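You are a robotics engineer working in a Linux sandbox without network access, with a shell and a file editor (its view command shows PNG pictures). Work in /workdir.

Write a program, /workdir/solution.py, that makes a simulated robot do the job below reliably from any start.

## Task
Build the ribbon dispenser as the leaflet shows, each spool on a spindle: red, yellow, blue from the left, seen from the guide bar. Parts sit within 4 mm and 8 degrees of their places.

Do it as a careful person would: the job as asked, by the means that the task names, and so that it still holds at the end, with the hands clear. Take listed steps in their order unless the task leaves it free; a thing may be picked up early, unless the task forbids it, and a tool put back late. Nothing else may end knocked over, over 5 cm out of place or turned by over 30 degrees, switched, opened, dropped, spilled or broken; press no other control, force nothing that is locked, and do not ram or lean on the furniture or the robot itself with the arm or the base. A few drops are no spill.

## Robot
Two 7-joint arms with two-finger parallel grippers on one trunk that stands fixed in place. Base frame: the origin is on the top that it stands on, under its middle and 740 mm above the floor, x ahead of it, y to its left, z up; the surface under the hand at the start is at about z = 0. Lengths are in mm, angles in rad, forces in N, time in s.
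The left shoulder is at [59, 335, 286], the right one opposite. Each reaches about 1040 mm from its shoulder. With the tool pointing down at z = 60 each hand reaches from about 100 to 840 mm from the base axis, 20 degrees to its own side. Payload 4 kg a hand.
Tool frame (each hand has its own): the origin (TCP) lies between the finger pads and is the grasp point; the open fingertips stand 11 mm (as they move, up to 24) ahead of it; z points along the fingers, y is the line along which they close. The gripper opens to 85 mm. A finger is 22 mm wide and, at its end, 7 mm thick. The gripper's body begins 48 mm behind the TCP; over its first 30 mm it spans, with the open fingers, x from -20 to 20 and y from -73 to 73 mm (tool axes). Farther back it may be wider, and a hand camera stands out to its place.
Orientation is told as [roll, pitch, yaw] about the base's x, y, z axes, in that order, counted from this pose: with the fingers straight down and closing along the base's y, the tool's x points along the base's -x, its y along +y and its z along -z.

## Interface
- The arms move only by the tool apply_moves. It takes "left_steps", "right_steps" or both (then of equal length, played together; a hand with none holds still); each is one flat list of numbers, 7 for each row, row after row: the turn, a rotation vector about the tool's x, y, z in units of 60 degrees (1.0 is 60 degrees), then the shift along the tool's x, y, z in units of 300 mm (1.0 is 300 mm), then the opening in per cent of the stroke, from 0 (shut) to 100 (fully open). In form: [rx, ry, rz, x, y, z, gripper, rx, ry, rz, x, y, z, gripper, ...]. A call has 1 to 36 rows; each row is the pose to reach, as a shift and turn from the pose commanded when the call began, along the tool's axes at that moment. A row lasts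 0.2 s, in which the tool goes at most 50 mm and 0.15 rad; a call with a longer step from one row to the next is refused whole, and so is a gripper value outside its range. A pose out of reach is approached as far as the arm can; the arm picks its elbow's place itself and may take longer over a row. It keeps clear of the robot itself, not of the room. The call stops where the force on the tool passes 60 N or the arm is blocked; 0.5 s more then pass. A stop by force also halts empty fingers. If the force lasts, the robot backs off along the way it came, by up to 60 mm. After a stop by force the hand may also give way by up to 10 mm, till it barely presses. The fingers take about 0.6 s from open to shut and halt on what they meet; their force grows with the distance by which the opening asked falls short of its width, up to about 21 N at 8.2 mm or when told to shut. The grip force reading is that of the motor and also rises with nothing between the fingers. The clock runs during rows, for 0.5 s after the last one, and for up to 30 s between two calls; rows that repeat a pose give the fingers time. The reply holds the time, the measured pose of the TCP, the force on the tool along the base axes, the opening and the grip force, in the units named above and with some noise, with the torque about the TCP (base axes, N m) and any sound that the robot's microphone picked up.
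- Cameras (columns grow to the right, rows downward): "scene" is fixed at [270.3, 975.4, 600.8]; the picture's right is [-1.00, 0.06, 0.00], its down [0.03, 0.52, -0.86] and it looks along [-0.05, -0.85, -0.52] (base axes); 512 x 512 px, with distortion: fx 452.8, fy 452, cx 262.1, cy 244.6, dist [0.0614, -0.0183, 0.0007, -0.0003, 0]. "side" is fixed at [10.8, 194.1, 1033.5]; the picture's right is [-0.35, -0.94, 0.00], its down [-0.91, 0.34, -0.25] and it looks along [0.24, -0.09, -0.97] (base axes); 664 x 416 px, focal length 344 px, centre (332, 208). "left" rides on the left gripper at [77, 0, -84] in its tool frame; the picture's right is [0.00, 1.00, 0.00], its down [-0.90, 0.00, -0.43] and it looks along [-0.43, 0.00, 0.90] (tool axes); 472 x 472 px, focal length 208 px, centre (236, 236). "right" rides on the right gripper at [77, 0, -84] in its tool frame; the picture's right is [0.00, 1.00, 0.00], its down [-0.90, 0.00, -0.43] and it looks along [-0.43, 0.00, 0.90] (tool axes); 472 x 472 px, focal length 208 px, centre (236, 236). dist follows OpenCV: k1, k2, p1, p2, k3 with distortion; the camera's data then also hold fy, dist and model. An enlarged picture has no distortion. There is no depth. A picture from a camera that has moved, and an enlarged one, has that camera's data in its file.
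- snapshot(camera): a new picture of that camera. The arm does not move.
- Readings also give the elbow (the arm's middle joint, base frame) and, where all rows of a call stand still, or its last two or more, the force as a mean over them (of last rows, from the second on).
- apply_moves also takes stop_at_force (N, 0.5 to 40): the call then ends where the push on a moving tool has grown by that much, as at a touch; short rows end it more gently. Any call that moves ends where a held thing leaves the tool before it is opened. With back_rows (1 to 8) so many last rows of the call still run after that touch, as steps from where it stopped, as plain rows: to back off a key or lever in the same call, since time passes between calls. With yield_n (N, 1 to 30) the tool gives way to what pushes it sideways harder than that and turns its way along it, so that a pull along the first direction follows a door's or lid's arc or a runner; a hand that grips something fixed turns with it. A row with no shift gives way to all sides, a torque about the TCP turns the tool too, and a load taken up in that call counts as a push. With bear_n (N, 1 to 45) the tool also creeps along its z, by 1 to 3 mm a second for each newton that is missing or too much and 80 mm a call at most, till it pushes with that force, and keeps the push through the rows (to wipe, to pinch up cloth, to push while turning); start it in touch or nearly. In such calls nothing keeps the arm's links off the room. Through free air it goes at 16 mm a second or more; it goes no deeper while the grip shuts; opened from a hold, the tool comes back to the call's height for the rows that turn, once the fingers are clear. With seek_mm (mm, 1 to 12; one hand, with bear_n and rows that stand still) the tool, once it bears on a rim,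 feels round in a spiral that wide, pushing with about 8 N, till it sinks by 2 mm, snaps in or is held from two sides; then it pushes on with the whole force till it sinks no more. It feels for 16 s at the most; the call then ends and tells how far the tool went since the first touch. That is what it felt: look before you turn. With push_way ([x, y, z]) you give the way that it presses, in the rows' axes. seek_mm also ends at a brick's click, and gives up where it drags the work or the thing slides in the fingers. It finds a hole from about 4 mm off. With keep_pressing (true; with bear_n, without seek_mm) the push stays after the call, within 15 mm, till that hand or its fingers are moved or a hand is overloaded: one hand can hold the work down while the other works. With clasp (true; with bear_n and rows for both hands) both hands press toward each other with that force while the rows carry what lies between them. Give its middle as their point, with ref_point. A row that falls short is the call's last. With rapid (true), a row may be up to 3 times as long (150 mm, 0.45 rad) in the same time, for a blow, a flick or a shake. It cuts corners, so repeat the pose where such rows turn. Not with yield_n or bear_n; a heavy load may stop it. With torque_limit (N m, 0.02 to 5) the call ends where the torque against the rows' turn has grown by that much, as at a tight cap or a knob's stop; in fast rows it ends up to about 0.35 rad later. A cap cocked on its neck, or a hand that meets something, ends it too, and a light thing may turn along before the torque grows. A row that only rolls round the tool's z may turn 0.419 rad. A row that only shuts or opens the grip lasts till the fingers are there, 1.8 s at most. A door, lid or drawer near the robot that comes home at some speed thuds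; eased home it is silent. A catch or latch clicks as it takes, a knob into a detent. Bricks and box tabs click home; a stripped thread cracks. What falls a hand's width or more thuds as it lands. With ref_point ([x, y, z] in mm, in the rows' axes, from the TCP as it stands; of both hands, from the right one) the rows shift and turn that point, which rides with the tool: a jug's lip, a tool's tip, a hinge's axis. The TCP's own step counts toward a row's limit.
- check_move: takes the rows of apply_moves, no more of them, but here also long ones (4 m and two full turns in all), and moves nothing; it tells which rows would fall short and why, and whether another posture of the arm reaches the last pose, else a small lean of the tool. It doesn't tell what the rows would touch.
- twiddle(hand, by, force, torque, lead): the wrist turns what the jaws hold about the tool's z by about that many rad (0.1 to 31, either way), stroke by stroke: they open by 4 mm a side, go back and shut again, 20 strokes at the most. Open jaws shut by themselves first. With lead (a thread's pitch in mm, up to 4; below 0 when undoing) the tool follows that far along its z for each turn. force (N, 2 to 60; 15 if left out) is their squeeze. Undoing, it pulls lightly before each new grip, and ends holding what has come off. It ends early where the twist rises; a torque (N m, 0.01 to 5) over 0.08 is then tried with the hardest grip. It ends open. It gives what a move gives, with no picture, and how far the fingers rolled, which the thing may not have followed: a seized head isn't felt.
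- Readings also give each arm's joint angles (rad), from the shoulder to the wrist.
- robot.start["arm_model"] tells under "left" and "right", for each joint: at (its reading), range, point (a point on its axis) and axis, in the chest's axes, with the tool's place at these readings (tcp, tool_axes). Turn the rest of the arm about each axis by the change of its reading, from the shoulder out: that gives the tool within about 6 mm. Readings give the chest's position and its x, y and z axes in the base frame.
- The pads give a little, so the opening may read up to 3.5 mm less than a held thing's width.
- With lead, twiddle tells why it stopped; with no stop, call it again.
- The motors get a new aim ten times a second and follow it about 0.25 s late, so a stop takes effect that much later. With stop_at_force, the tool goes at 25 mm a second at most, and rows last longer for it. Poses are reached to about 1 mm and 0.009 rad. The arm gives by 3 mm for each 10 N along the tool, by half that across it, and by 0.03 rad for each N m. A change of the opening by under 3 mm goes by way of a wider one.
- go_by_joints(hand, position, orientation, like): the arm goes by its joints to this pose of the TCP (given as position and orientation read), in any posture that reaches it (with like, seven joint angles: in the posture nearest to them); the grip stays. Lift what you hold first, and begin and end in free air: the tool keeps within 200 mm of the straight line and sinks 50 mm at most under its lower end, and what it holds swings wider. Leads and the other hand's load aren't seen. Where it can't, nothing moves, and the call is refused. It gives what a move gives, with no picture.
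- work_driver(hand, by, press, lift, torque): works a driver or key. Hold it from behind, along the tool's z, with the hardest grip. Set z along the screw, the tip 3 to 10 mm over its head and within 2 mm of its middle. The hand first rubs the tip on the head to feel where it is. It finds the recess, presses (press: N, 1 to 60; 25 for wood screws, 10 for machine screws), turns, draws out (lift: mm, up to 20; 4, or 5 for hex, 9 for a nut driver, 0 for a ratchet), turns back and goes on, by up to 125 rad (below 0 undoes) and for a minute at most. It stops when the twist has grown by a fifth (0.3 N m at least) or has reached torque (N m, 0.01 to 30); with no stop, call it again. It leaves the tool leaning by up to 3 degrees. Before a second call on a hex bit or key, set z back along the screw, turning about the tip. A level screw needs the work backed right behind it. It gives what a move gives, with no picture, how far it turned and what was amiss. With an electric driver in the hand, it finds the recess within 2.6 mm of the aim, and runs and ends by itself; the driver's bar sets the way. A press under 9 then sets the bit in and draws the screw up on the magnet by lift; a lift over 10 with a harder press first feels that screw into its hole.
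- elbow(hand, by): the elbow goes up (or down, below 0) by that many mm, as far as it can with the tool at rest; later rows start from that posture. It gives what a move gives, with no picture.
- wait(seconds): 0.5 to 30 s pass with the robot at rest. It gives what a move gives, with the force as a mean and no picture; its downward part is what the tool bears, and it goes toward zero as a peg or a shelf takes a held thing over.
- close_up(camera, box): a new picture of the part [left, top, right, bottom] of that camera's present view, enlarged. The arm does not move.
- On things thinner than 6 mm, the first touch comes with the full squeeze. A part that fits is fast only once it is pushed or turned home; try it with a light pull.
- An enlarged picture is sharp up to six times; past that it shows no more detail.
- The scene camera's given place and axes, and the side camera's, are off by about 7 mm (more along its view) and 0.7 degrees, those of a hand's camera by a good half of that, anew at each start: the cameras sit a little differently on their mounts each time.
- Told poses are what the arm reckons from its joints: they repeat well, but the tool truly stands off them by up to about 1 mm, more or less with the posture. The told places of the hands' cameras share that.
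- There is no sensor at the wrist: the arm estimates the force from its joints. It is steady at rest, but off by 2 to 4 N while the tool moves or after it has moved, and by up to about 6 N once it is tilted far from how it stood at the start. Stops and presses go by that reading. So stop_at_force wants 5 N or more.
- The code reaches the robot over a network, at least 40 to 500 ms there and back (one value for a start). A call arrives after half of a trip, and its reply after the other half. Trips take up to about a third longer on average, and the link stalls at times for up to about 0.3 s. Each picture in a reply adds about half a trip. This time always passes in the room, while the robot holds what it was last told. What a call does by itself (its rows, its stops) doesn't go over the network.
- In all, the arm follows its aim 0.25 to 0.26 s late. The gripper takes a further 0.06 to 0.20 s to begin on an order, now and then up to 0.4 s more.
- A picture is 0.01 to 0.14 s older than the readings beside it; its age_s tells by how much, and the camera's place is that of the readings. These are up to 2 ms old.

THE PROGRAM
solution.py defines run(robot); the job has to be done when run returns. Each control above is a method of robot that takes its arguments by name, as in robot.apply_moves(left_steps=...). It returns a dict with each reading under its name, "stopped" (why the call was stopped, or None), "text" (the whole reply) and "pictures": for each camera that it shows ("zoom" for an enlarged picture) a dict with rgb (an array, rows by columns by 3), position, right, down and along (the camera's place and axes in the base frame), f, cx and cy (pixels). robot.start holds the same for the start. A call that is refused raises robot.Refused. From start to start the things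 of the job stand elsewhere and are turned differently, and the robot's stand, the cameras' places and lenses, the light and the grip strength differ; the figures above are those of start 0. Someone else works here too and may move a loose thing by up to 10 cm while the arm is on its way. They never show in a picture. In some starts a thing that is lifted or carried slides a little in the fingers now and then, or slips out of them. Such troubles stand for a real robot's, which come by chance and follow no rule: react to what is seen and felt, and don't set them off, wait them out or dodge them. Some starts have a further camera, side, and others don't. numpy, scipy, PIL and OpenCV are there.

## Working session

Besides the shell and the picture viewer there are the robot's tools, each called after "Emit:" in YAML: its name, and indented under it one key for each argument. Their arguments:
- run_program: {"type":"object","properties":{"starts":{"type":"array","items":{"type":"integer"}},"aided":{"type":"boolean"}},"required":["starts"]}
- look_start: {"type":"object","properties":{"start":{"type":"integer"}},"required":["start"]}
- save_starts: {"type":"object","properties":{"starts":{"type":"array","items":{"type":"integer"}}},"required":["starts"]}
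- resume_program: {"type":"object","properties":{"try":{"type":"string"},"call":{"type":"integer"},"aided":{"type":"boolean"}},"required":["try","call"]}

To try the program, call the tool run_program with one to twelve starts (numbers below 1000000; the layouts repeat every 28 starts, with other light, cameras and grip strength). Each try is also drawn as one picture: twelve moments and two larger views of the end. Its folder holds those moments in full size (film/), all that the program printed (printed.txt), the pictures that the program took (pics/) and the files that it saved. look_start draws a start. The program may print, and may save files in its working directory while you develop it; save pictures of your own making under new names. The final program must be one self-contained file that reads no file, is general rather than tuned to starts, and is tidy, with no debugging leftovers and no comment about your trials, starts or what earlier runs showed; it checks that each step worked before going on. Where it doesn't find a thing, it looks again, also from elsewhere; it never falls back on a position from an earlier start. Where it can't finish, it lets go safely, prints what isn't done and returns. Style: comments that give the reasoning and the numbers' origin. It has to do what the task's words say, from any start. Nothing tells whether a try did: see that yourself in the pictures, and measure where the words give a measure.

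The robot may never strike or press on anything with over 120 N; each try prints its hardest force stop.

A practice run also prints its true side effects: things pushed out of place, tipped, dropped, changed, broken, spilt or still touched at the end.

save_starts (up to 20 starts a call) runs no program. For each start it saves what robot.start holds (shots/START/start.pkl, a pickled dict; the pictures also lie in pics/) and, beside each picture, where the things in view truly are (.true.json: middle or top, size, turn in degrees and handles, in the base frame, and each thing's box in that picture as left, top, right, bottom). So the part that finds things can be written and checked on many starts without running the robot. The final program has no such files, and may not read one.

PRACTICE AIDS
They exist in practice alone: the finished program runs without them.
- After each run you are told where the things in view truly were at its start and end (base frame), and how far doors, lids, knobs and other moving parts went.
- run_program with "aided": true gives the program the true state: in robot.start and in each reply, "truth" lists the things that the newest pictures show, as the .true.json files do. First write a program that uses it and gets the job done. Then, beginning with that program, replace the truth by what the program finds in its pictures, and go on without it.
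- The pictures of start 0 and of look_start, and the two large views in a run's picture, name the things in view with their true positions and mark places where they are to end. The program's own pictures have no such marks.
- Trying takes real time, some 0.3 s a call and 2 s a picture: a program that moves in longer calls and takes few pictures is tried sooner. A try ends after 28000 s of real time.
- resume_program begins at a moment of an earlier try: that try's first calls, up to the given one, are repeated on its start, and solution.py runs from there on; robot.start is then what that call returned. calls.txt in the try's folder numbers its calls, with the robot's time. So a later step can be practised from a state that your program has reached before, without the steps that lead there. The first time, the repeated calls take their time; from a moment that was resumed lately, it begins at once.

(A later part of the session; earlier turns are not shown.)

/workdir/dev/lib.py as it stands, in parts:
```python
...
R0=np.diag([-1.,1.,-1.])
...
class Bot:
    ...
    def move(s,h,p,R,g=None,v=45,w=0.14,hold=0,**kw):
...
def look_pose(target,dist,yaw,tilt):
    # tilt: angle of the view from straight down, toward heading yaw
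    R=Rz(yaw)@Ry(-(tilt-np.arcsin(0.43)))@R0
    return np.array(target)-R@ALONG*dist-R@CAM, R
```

View /tmp/side_b.png

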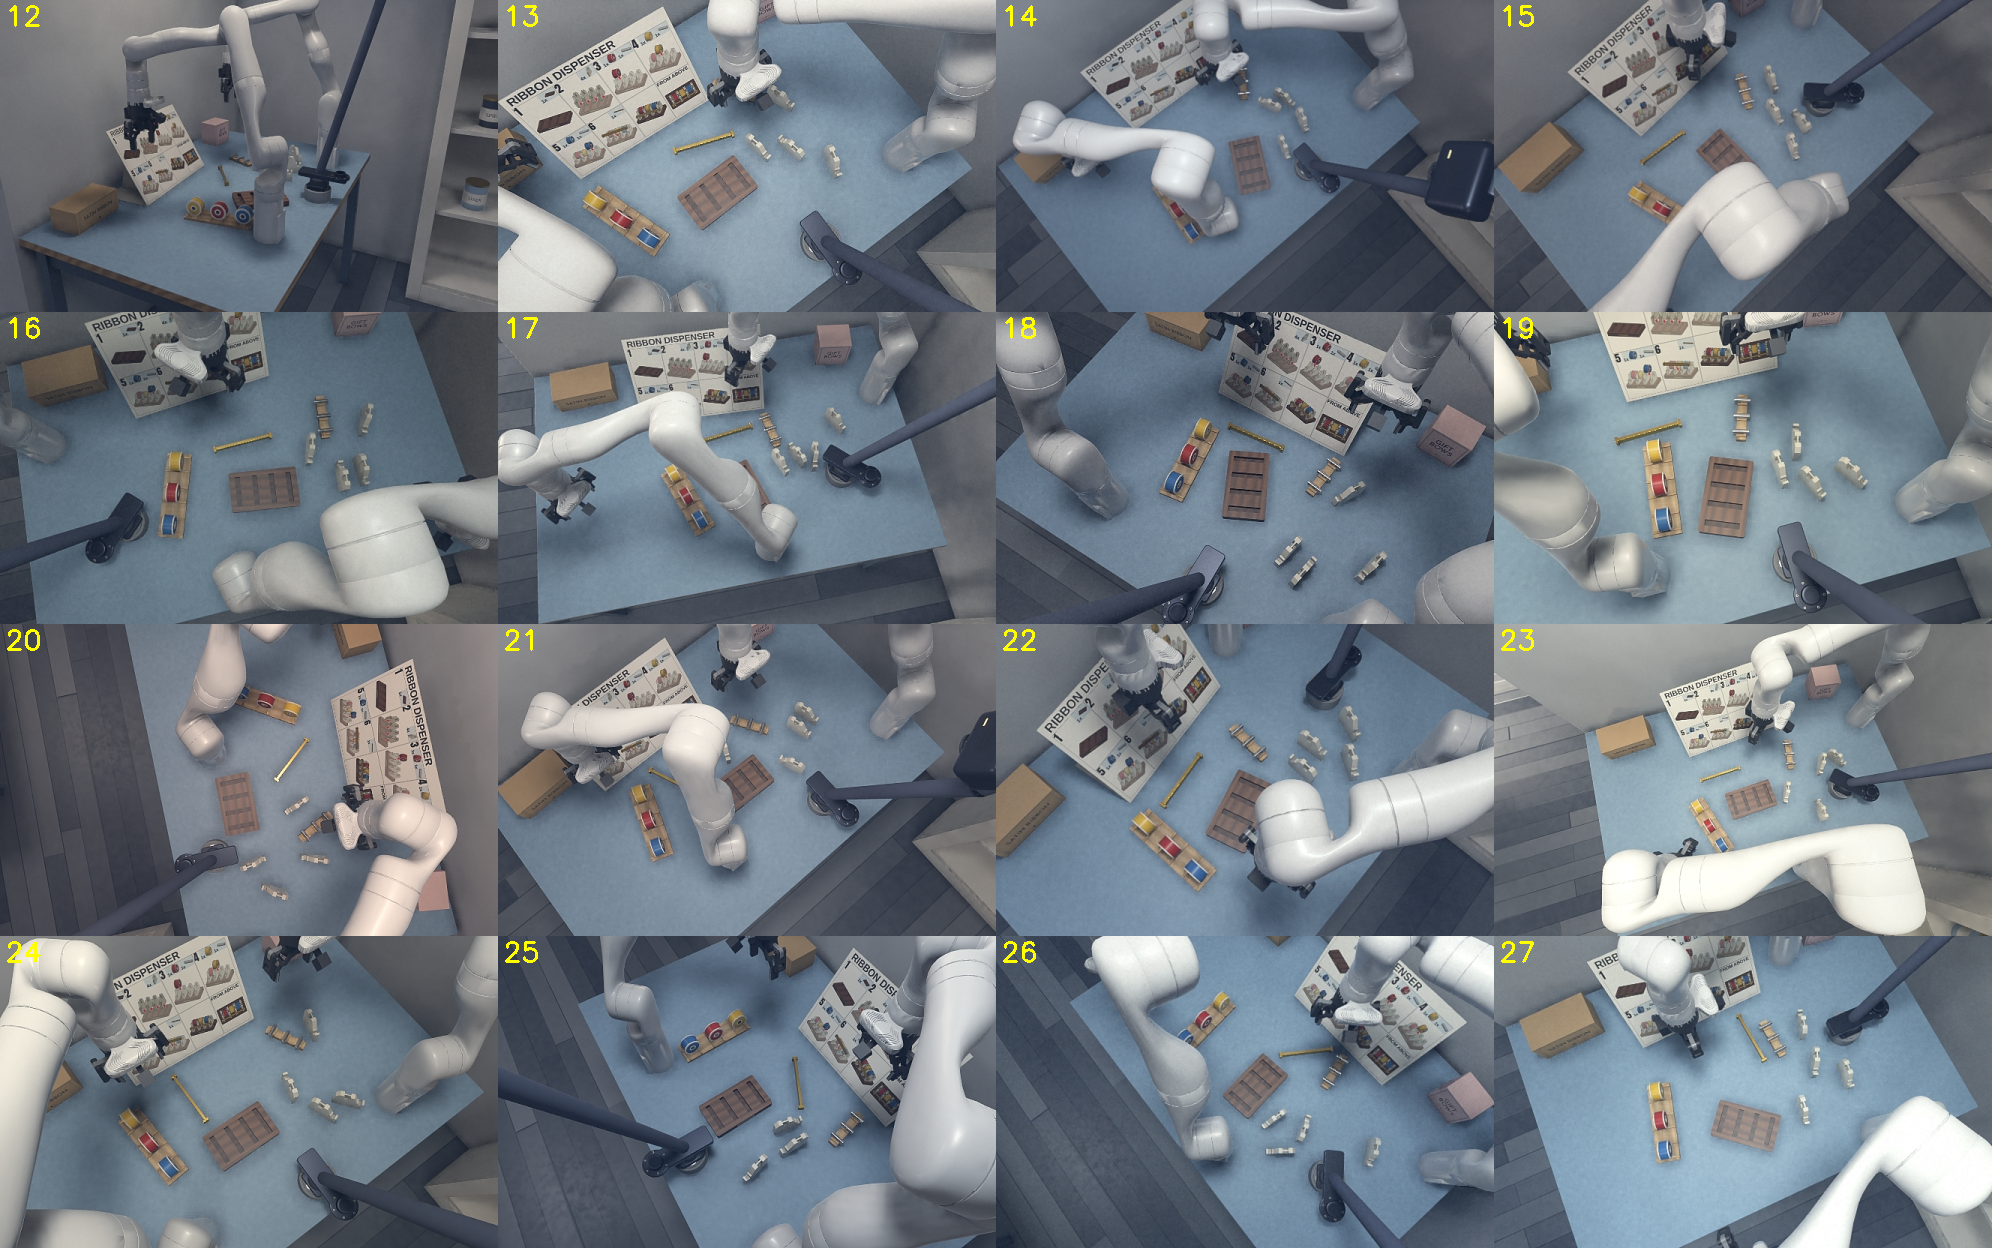

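```bash
cd /workdir; ls runs/003_start0 runs/003_start0/pics; cat runs/003_start0/calls.txt; cat runs/003_start0/printed.txt | head -30
```

```text
runs/003_start0:
calls.txt
film
film.png
pics
printed.txt
solution.py

runs/003_start0/pics:
000_left.json
000_left.png
000_right.json
000_right.png
000_scene.json
000_scene.png
000_side.json
000_side.png
002_right.json
002_right.png
003_zoom.json
003_zoom.png
004_zoom.json
004_zoom.png
005_zoom.json
005_zoom.png
006_zoom.json
006_zoom.png
007_zoom.json
007_zoom.png
1 2.0 s apply_moves
2 2.1 s snapshot
3 2.2 s close_up
4 2.4 s close_up
5 2.5 s close_up
6 2.6 s close_up
7 2.8 s close_up
[433.7769479  131.24687825 294.19745944]
time_s: 2.0
left_position: [347.5, 521.8, 351.3]
left_orientation: [0.0, 0.0, 0.0]
left_contact_force: [-0.6, -1.2, 1.0]
left_ft_torque: [0.17, -0.08, 0.03]
left_width: 85.1
left_grasp_force: 0.0
left_joint angles: [-0.269, 0.075, 0.356, 1.641, -0.026, 1.429, -2.515]
left_elbow: [91.0, 344.9, 705.0]
right_position: [433.7, 131.4, 294.7]
right_orientation: [0.0, -0.516, -0.719]
right_contact_force: [-1.6, 0.1, 1.2]
right_ft_torque: [0.09, -0.03, 0.19]
right_width: 85.1
right_grasp_force: 0.0
right_joint angles: [1.234, 0.812, 0.267, 0.806, 0.316, 1.641, 1.389]
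right_elbow: [165.9, -43.0, 574.0]
right joints allow a turn about the tool's z of: [4.887, -1.745]
chest position: [-0.0, 0.1, 285.9]
chest axes: [[1.0, 0.0, 0.0], [0.0, 1.0, 0.0], [0.0, 0.0, 1.0]]
dict_keys(['stopped', 'text', 'time_s', 'left_position', 'left_orientation', 'left_contact_force', 'left_ft_torque', 'left_width', 'left_grasp_force', 'left_joint angles', 'left_elbow', 'right_position', 'right_orientation', 'right_contact_force', 'right_ft_torque', 'right_width', 'right_grasp_force', 'right_joint angles', 'right_elbow', "right joints allow a turn about the tool's z of", 'chest position', 'chest axes', 'pictures']) dict_keys([])
taken
1.48 times; it has an f, cx and cy of its own {'position': array([353.1, 202.6, 329.1]), 'right': array([ 6.578e-01,  7.532e-01, -5.000e-04]), 'down': array([ 0.4316, -0.3764,  0.8197]), 'along': array([ 0.6172, -0.5395, -0.5727]), 'f': 306.7, 'cx': 236.0, 'cy': 236.0, 'age_s': 0.038, 'rgb': (472, 472, 3)}
2.95 times; it has an f, cx and cy of its own {'position': array([353.1, 202.5, 329.6]), 'right': array([6.571e-01, 7.538e-01, 3.000e-04]), 'down': array([ 0.4319, -0.3768,  0.8194]), 'along': array([ 0.6179, -0.5383, -0.5732]), 'f': 613.4, 'cx': 460.2, 'cy': 342.2, 'age_s': 0.045, 'rgb': (472, 472, 3)}
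2.95 times; it has an f, cx and cy of its own {'position': array([353.1, 202.4, 329.5]), 'right': array([6.569e-01, 7.540e-01, 1.000e-04]), 'down': array([ 0.4322, -0.3767,  0.8194]), 'along': array([ 0.6179, -0.5381, -0.5734]), 'f': 613.4, 'cx': 17.7, 'cy': 342.2, 'age_s': 0.029, 'rgb': (472, 472, 3)}
2.95 times; it has an f, cx and cy of its own {'position': array([353.1, 202.4, 329.6]), 'right': array([6.568e-01, 7.541e-01, 1.000e-04]), 'down': array([ 0.4323, -0.3767,  0.8193]), 'along': array([ 0.6179, -0.538 , -0.5735]), 'f': 613.4, 'cx': 460.2, 'cy': 47.2, 'age_s': 0.037, 'rgb': (472, 472, 3)}
2.95 times; it has an f, cx and cy of its own {'position': array([353.1, 202.3, 329.6]), 'right': array([6.568e-01, 7.541e-01, 1.000e-04]), 'down': array([ 0.4324, -0.3767,  0.8192]), 'along': array([ 0.6179, -0.5379, -0.5736]), 'f': 613.4, 'cx': 17.7, 'cy': 47.2, 'age_s': 0.034, 'rgb': (472, 472, 3)}
```

View /workdir/runs/003_start0/film.png

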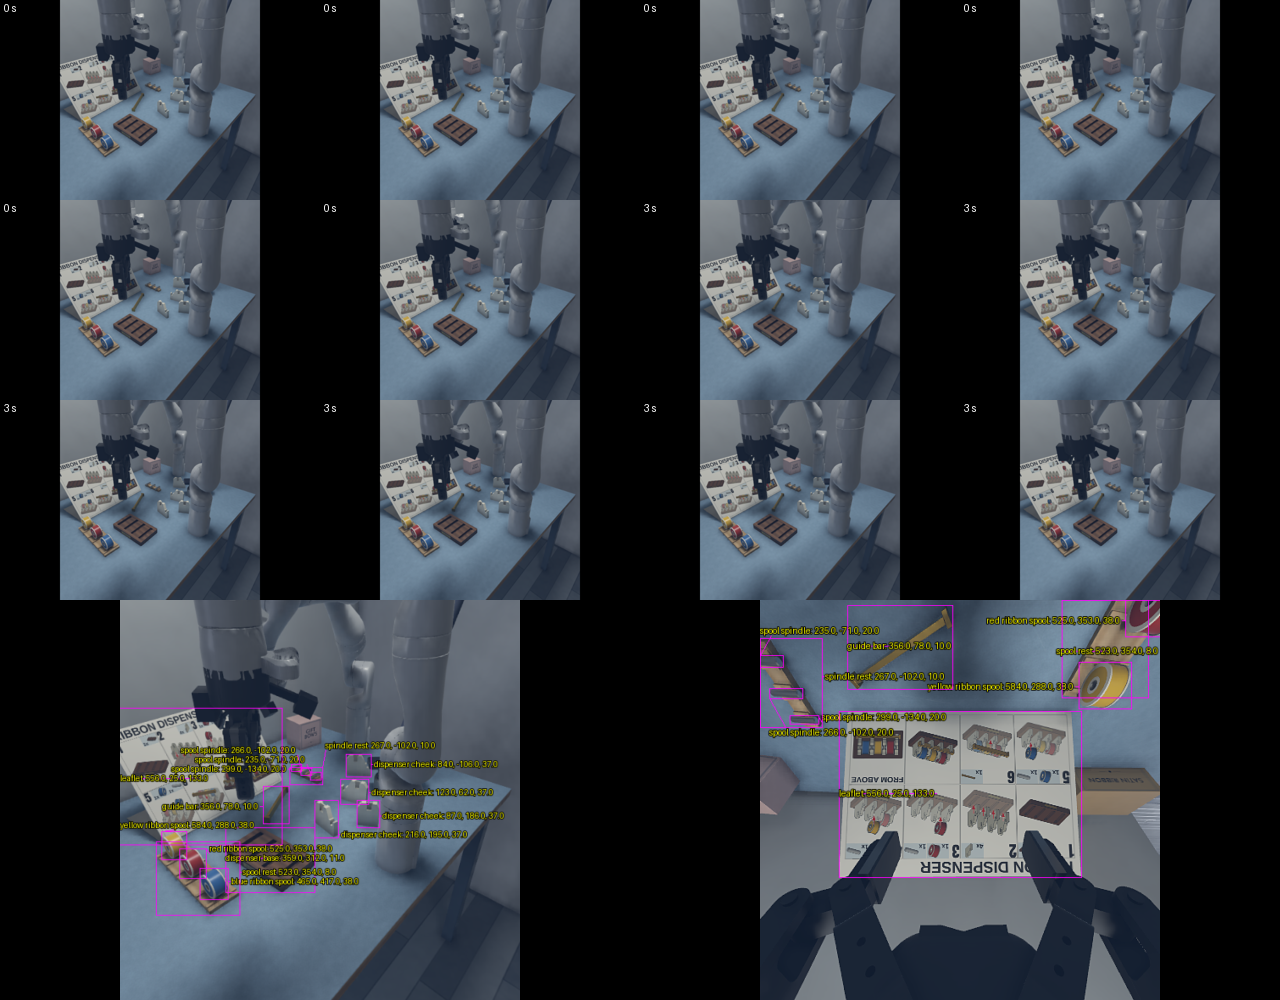

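```bash
cd /workdir; python3 -c "
import cv2,numpy as np
L=lambda n: cv2.resize(cv2.imread(f'runs/003_start0/pics/00{n}_zoom.png')[::-1,::-1],None,fx=1.7,fy=1.7,interpolation=cv2.INTER_CUBIC)
cv2.imwrite('/tmp/v.png',np.vstack([np.hstack([L(7),L(6)]),np.hstack([L(5),L(4)])]))"
```

```text
(no output)
```

View /tmp/v.png

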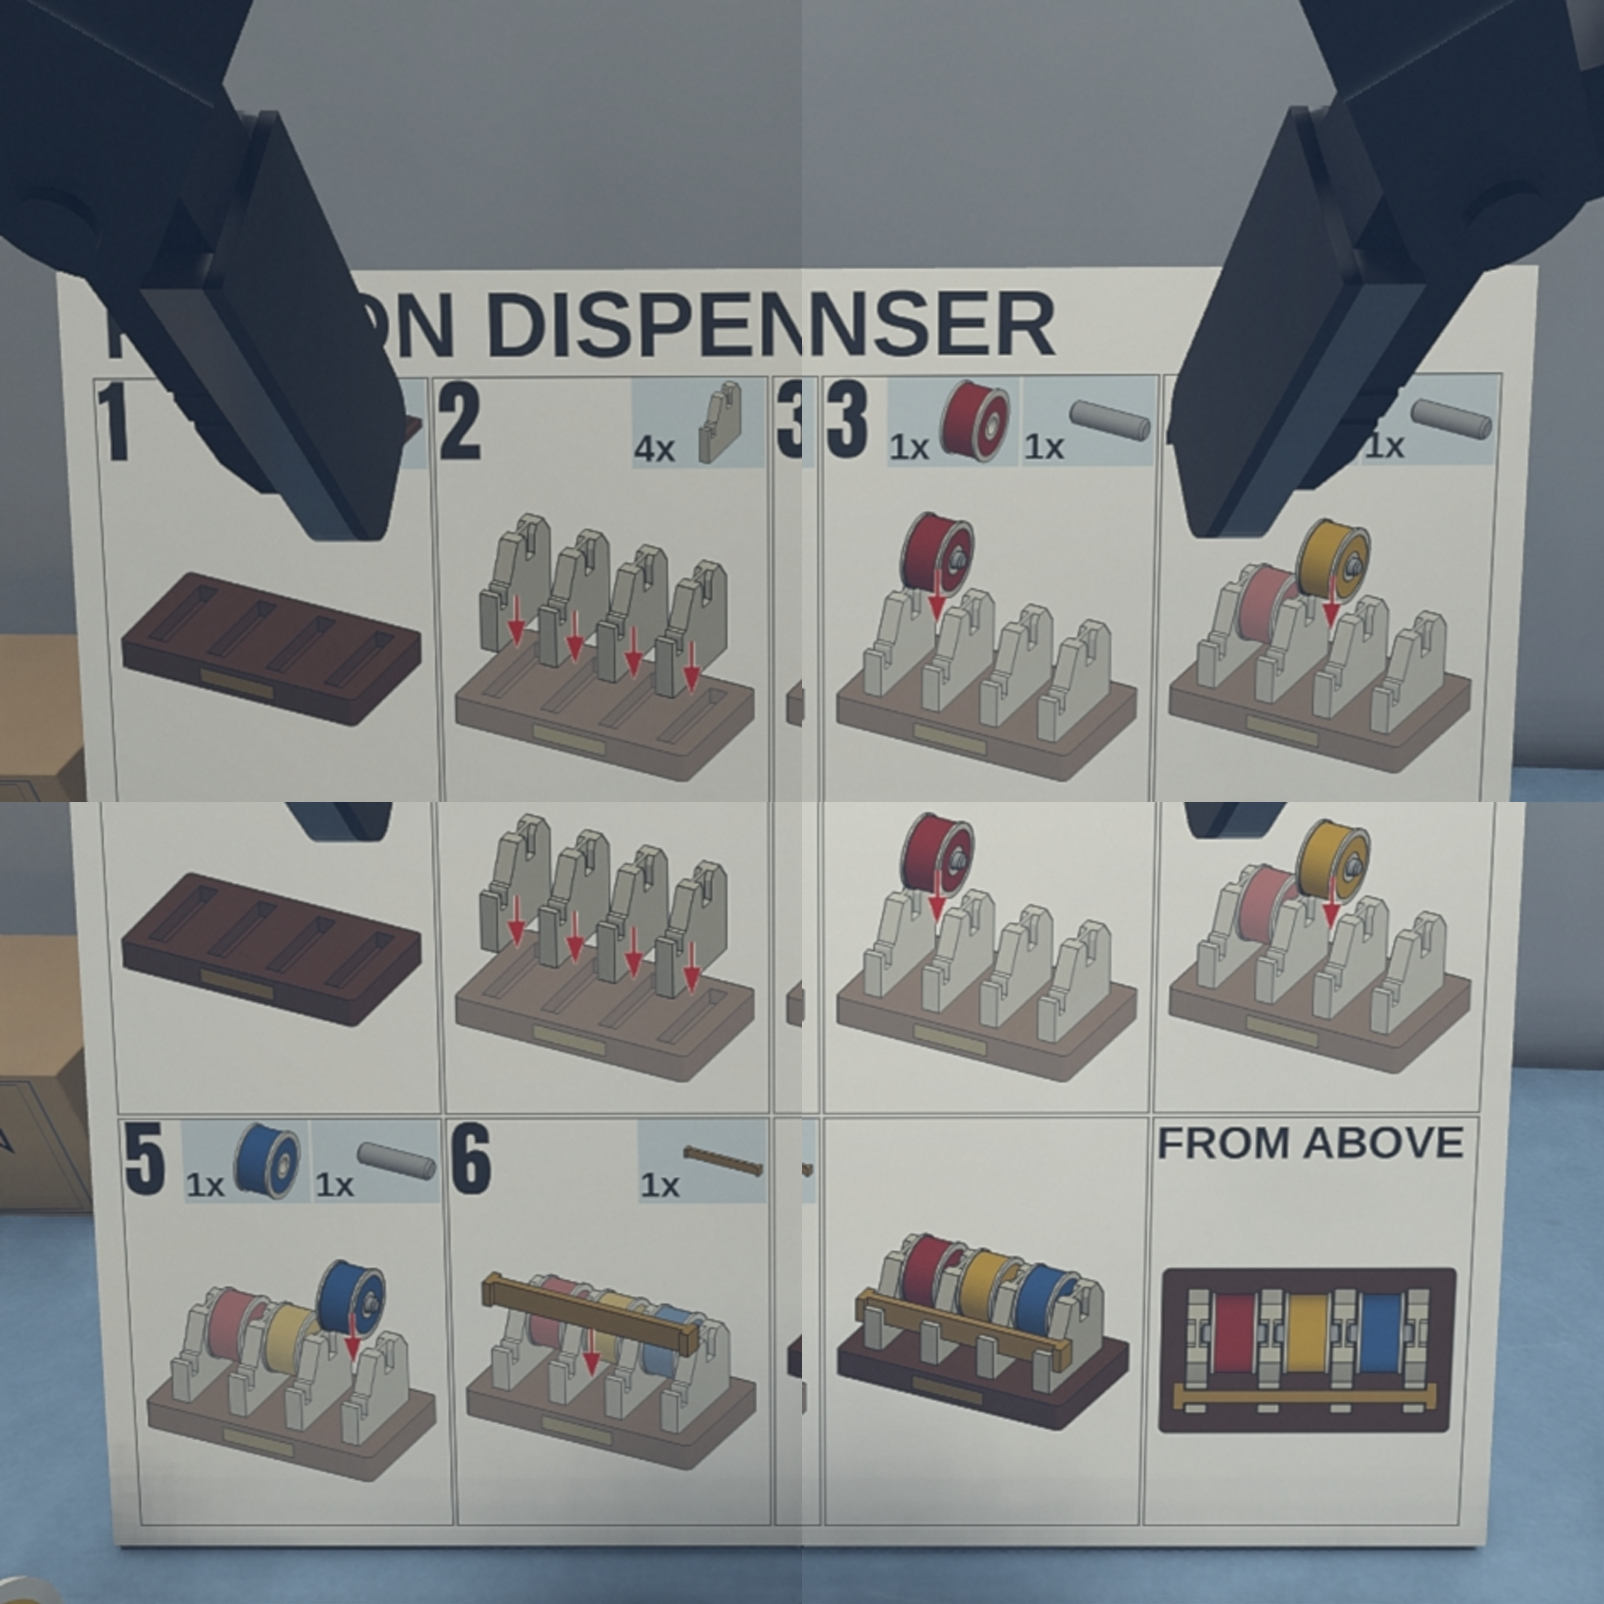

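```bash
cd /workdir; cat >> dev/lib.py <<'E'
def proj(pic,P):
    d=np.array(P,float)-pic['position']; z=d@pic['along']
    return np.stack([pic['cx']+pic['f']*(d@pic['right'])/z, pic['cy']+pic['f']*(d@pic['down'])/z],-1)
def zoom(robot,h,pic,P,rad):
    c=proj(pic,P); z=(np.array(P)-pic['position'])@pic['along']; r=max(39,rad*pic['f']/z)
    c=np.clip(c,r,472-r)
    return robot.close_up(camera=h,box=[float(c[0]-r),float(c[1]-r),float(c[0]+r),float(c[1]+r)])['pictures']['zoom']
def snap(robot,h): return robot.snapshot(camera=h)['pictures'][h]
E
cat dev/lib.py > solution.py; cat >> solution.py <<'E'
def run(robot):
    b=Bot(robot)
    D=np.radians
    p,R=look_pose([556,25,140],330,np.radians(-41),np.radians(55))
    r=b.move('right',p,R,hold=2)
    for box in ([95,135,175,215],[160,135,240,215],[235,135,315,215],[235,205,315,285],[305,205,385,285],[160,205,240,285]):
        r=robot.close_up(camera='right',box=box)
    def view(h,T,dist,yaw,tilt,rad,more=()):
        p,R=look_pose(T,dist,D(yaw),D(tilt))
        p0,Ra=b.cmd[h]
        b.move(h,[p0[0],p0[1],max(p0[2],200)],Ra)
        b.move(h,[p[0],p[1],max(p[2],200)],R)
        b.move(h,p,R,hold=2)
        pic=snap(robot,h); zoom(robot,h,pic,T,rad)
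        for T2,r2 in more: zoom(robot,h,pic,T2,r2)
        print(h,T,p.round(),b.rep[h+'_joint angles'])
    view('right',[216,195,37],230,34,55,55)
    view('right',[216,195,60],200,34,0,55)
    view('right',[216,195,50],200,-56,35,55)
    view('right',[266,-102,15],190,-45,0,75,[([266,-102,15],30)])
    view('right',[266,-102,15],200,-45,45,60)
    view('right',[266,-102,15],200,45,45,75,[([266,-102,15],30)])
    view('right',[356,78,10],190,-16,0,100,[([378,155,10],25)])
    view('right',[356,78,10],200,-16,45,100,[([378,155,10],25)])
    b.move('right',[300,-200,300],R0)
    view('left',[359,312,22],200,48,0,110,[([375,297,22],55)])
    view('left',[359,312,22],230,48,45,110)
    view('left',[525,353,38],210,42,0,130,[([525,353,38],45)])
    view('left',[525,353,38],230,42,50,130,[([525,353,38],45)])
    view('left',[465,417,38],230,-48,55,50)
E
```

```text
(no output)
```

Emit:
run_program:
  starts: [0]

```text
start 0: the program ran to its end; ended at 73 s after 80 calls; force stops 0; side effects: none; picture: runs/004_start0/film.png
truly, at the start (base frame, mm): dispenser base middle [359.0, 312.0, 11.0], turned -42.0 degrees; dispenser cheek middle [216.0, 195.0, 37.0], turned -146.0 degrees; dispenser cheek middle [123.0, 62.0, 37.0], turned 58.0 degrees; dispenser cheek middle [87.0, 186.0, 37.0], turned -104.0 degrees; dispenser cheek middle [84.0, -106.0, 37.0], turned -103.0 degrees; spool spindle middle [235.0, -71.0, 20.0], turned 135.0 degrees; red ribbon spool middle [525.0, 353.0, 38.0], turned 132.0 degrees; spool spindle middle [266.0, -102.0, 20.0], turned -44.0 degrees; yellow ribbon spool middle [584.0, 288.0, 38.0], turned 132.0 degrees; spool spindle middle [299.0, -134.0, 20.0], turned 136.0 degrees; blue ribbon spool middle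 [465.0, 417.0, 38.0], turned 132.0 degrees; guide bar middle [356.0, 78.0, 10.0], turned 74.0 degrees; leaflet middle [556.0, 25.0, 133.0], turned -131.0 degrees; spindle rest middle [267.0, -102.0, 10.0], turned -135.0 degrees; spool rest middle [523.0, 354.0, 8.0], turned -138.0 degrees
truly, at the end (base frame, mm): dispenser base middle [359.0, 312.0, 11.0], turned -42.0 degrees; dispenser cheek middle [216.0, 195.0, 37.0], turned -146.0 degrees; dispenser cheek middle [123.0, 62.0, 37.0], turned 58.0 degrees; dispenser cheek middle [87.0, 186.0, 37.0], turned -104.0 degrees; dispenser cheek middle [84.0, -106.0, 37.0], turned -103.0 degrees; spool spindle middle [235.0, -71.0, 20.0], turned 135.0 degrees; red ribbon spool middle [525.0, 353.0, 38.0], turned 132.0 degrees; spool spindle middle [266.0, -102.0, 20.0], turned -44.0 degrees; yellow ribbon spool middle [584.0, 288.0, 38.0], turned 132.0 degrees; spool spindle middle [299.0, -134.0, 20.0], turned 136.0 degrees; blue ribbon spool middle [465.0, 417.0, 38.0], turned 132.0 degrees; guide bar middle [356.0, 78.0, 10.0], turned 74.0 degrees; spool rest middle [523.0, 354.0, 8.0], turned -138.0 degrees; bow carton middle [269.0, -382.0, 55.0], turned -143.0 degrees; spindle rest middle [267.0, -102.0, 10.0], turned -135.0 degrees; leaflet middle [556.0, 25.0, 133.0], turned -131.0 degrees
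right [216, 195, 37] [150. 150. 134.] [1.707, 0.508, 0.065, 1.979, 0.853, 0.559, 1.365]
right [216, 195, 60] [244. 214. 151.] [1.019, 1.121, -0.403, 0.63, 0.091, 1.782, 2.468]
right [216, 195, 50] [202. 216. 144.] [1.396, 0.824, 0.037, 1.147, 0.094, 1.29, 0.766]
right [266, -102, 15] [ 290. -126.   96.] [0.223, 0.501, -0.136, 2.173, -0.506, 0.735, 2.435]
right [266, -102, 15] [237. -73. 103.] [1.361, 0.452, 0.127, 2.152, 0.382, 0.735, 0.805]
STOP time_s: 34.8
left_position: [347.6, 521.8, 351.1]
left_orientation: [0.0, 0.0, 0.0]
left_contact_force: [-1.2, 1.2, -0.5]
left_ft_torque: [-0.09, -0.15, 0.0]
left_width: 85.1
left_grasp_force: 0.1
left_joint angles: [-0.269, 0.077, 0.356, 1.641, -0.028, 1.429, -2.515]
left_elbow: [91.9, 345.0, 705.1]
right_position: [237.3, -131.3, 177.1]
right_orientation: [-0.002, -0.338, 0.786]
right_contact_force: [0.2, -0.5, 0.7]
right_ft_torque: [0.25, 0.13, 0.1]
right_width: 85.1
right_grasp_force: 0.0
right_joint angles: [1.222, -0.122, 0.312, 2.531, 0.202, 0.398, 2.848]
right_elbow: [48.0, -378.3, 704.0]
right hand out of reach, approached as far as the arm can: row 1 (row 1: joint 4 at its end (1 is at the shoulder); short by 9.0 mm and 0.0 rad)
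right joints allow a turn about the tool's z of: [6.283, -0.349]
chest position: [-0.0, 0.1, 285.9]
chest axes: [[1.0, 0.0, 0.0], [0.0, 1.0, 0.0], [0.0, 0.0, 1.0]]
right [266, -102, 15] [ 237. -131.  103.] [1.222, -0.122, 0.312, 2.531, 0.202, 0.398, 2.848]
right [356, 78, 10] [388.  69.  91.] [0.887, 0.911, 0.426, 1.311, -0.677, 1.368, 2.578]
right [356, 78, 10] [317.  89.  98.] [1.669, 0.742, 0.698, 1.742, -0.169, 0.733, 1.855]
left [359, 312, 22] [381. 337. 113.] [0.48, 0.89, 1.21, 1.923, -0.834, 1.503, -2.857]
left [359, 312, 22] [318. 266. 131.] [1.475, 1.426, 2.244, 2.464, -1.031, 1.524, -2.862]
left [525, 353, 38] [550. 375. 139.] [0.267, 1.143, 1.265, 1.183, -1.018, 1.916, -3.042]
left [525, 353, 38] [472. 305. 141.] [1.244, 1.21, 1.834, 2.175, -1.234, 1.155, -2.875]
left [465, 417, 38] [411. 476. 135.] [-0.129, 0.611, 0.972, 2.117, -1.093, 1.215, -0.539]
```

```bash
cd /workdir; ls runs/004_start0/pics/*.png | xargs -n1 basename | tr '\n' ' '; cat > dev/mont.py <<'E'
import sys,cv2,numpy as np,glob,os
def mont(files,out='/tmp/v.png',cols=3,size=520,rot=True,gain=1.0):
    ims=[]
    for f in files:
        im=cv2.imread(f) if isinstance(f,str) else f
        if rot: im=im[::-1,::-1]
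        k=size/im.shape[1]
        im=cv2.resize(im,None,fx=k,fy=k,interpolation=cv2.INTER_CUBIC if k>1 else cv2.INTER_AREA)
        im=np.clip(im*gain,0,255).astype(np.uint8)
        if isinstance(f,str): cv2.putText(im,os.path.basename(f)[:-4],(4,16),0,0.5,(0,255,255),1)
        ims.append(im)
    H=max(i.shape[0] for i in ims)
    ims=[np.pad(i,((0,H-i.shape[0]),(0,size-i.shape[1]),(0,0))) for i in ims]
    while len(ims)%cols: ims.append(np.zeros_like(ims[0]))
    cv2.imwrite(out,np.vstack([np.hstack(ims[k:k+cols]) for k in range(0,len(ims),cols)]))
if __name__=='__main__':
    run,cols,size=sys.argv[1],int(sys.argv[2]),int(sys.argv[3])
    fs=[sorted(glob.glob(f'runs/{run}*/pics/{int(n):03d}_*.png'))[0] for n in sys.argv[4:]]
    mont(fs,cols=cols,size=size)
E
python3 dev/mont.py 004 3 560 2 3 4 5 6 7
```

```text
000_left.png 000_right.png 000_scene.png 000_side.png 002_zoom.png 003_zoom.png 004_zoom.png 005_zoom.png 006_zoom.png 007_zoom.png 012_right.png 013_zoom.png 018_right.png 019_zoom.png 024_right.png 025_zoom.png 030_right.png 031_zoom.png 032_zoom.png 037_right.png 038_zoom.png 043_right.png 044_zoom.png 045_zoom.png 050_right.png 051_zoom.png 052_zoom.png 056_right.png 058_zoom.png 059_zoom.png 065_left.png 066_zoom.png 067_zoom.png 072_left.png 073_zoom.png 077_left.png 078_zoom.png 079_zoom.png 084_left.png 085_zoom.png 086_zoom.png 091_left.png 092_zoom.png 
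```

View /tmp/v.png

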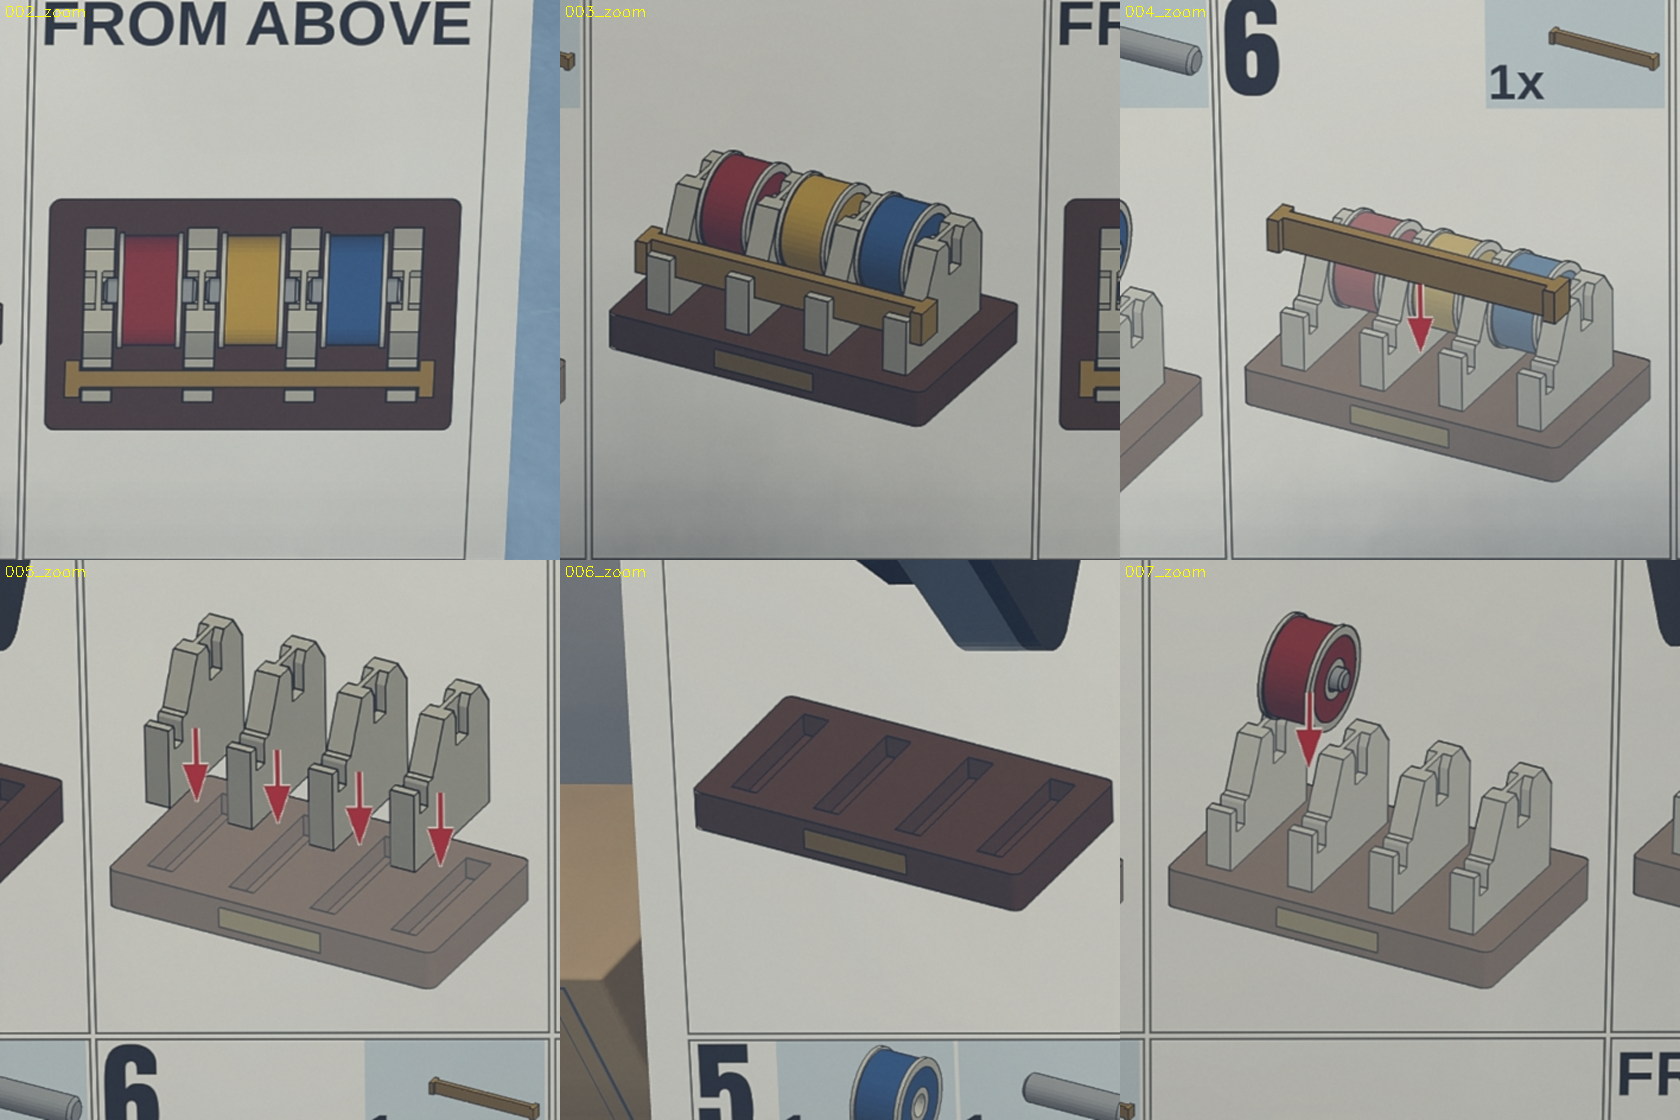

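```bash
cd /workdir; python3 dev/mont.py 004 4 480 13 19 25 31 32 38 44 45 51 52 58 59; cp /tmp/v.png /tmp/v1.png;  python3 dev/mont.py 004 4 480 65 66 67 73 78 79 85 86 92 91 12 18
```

```text
(no output)
```

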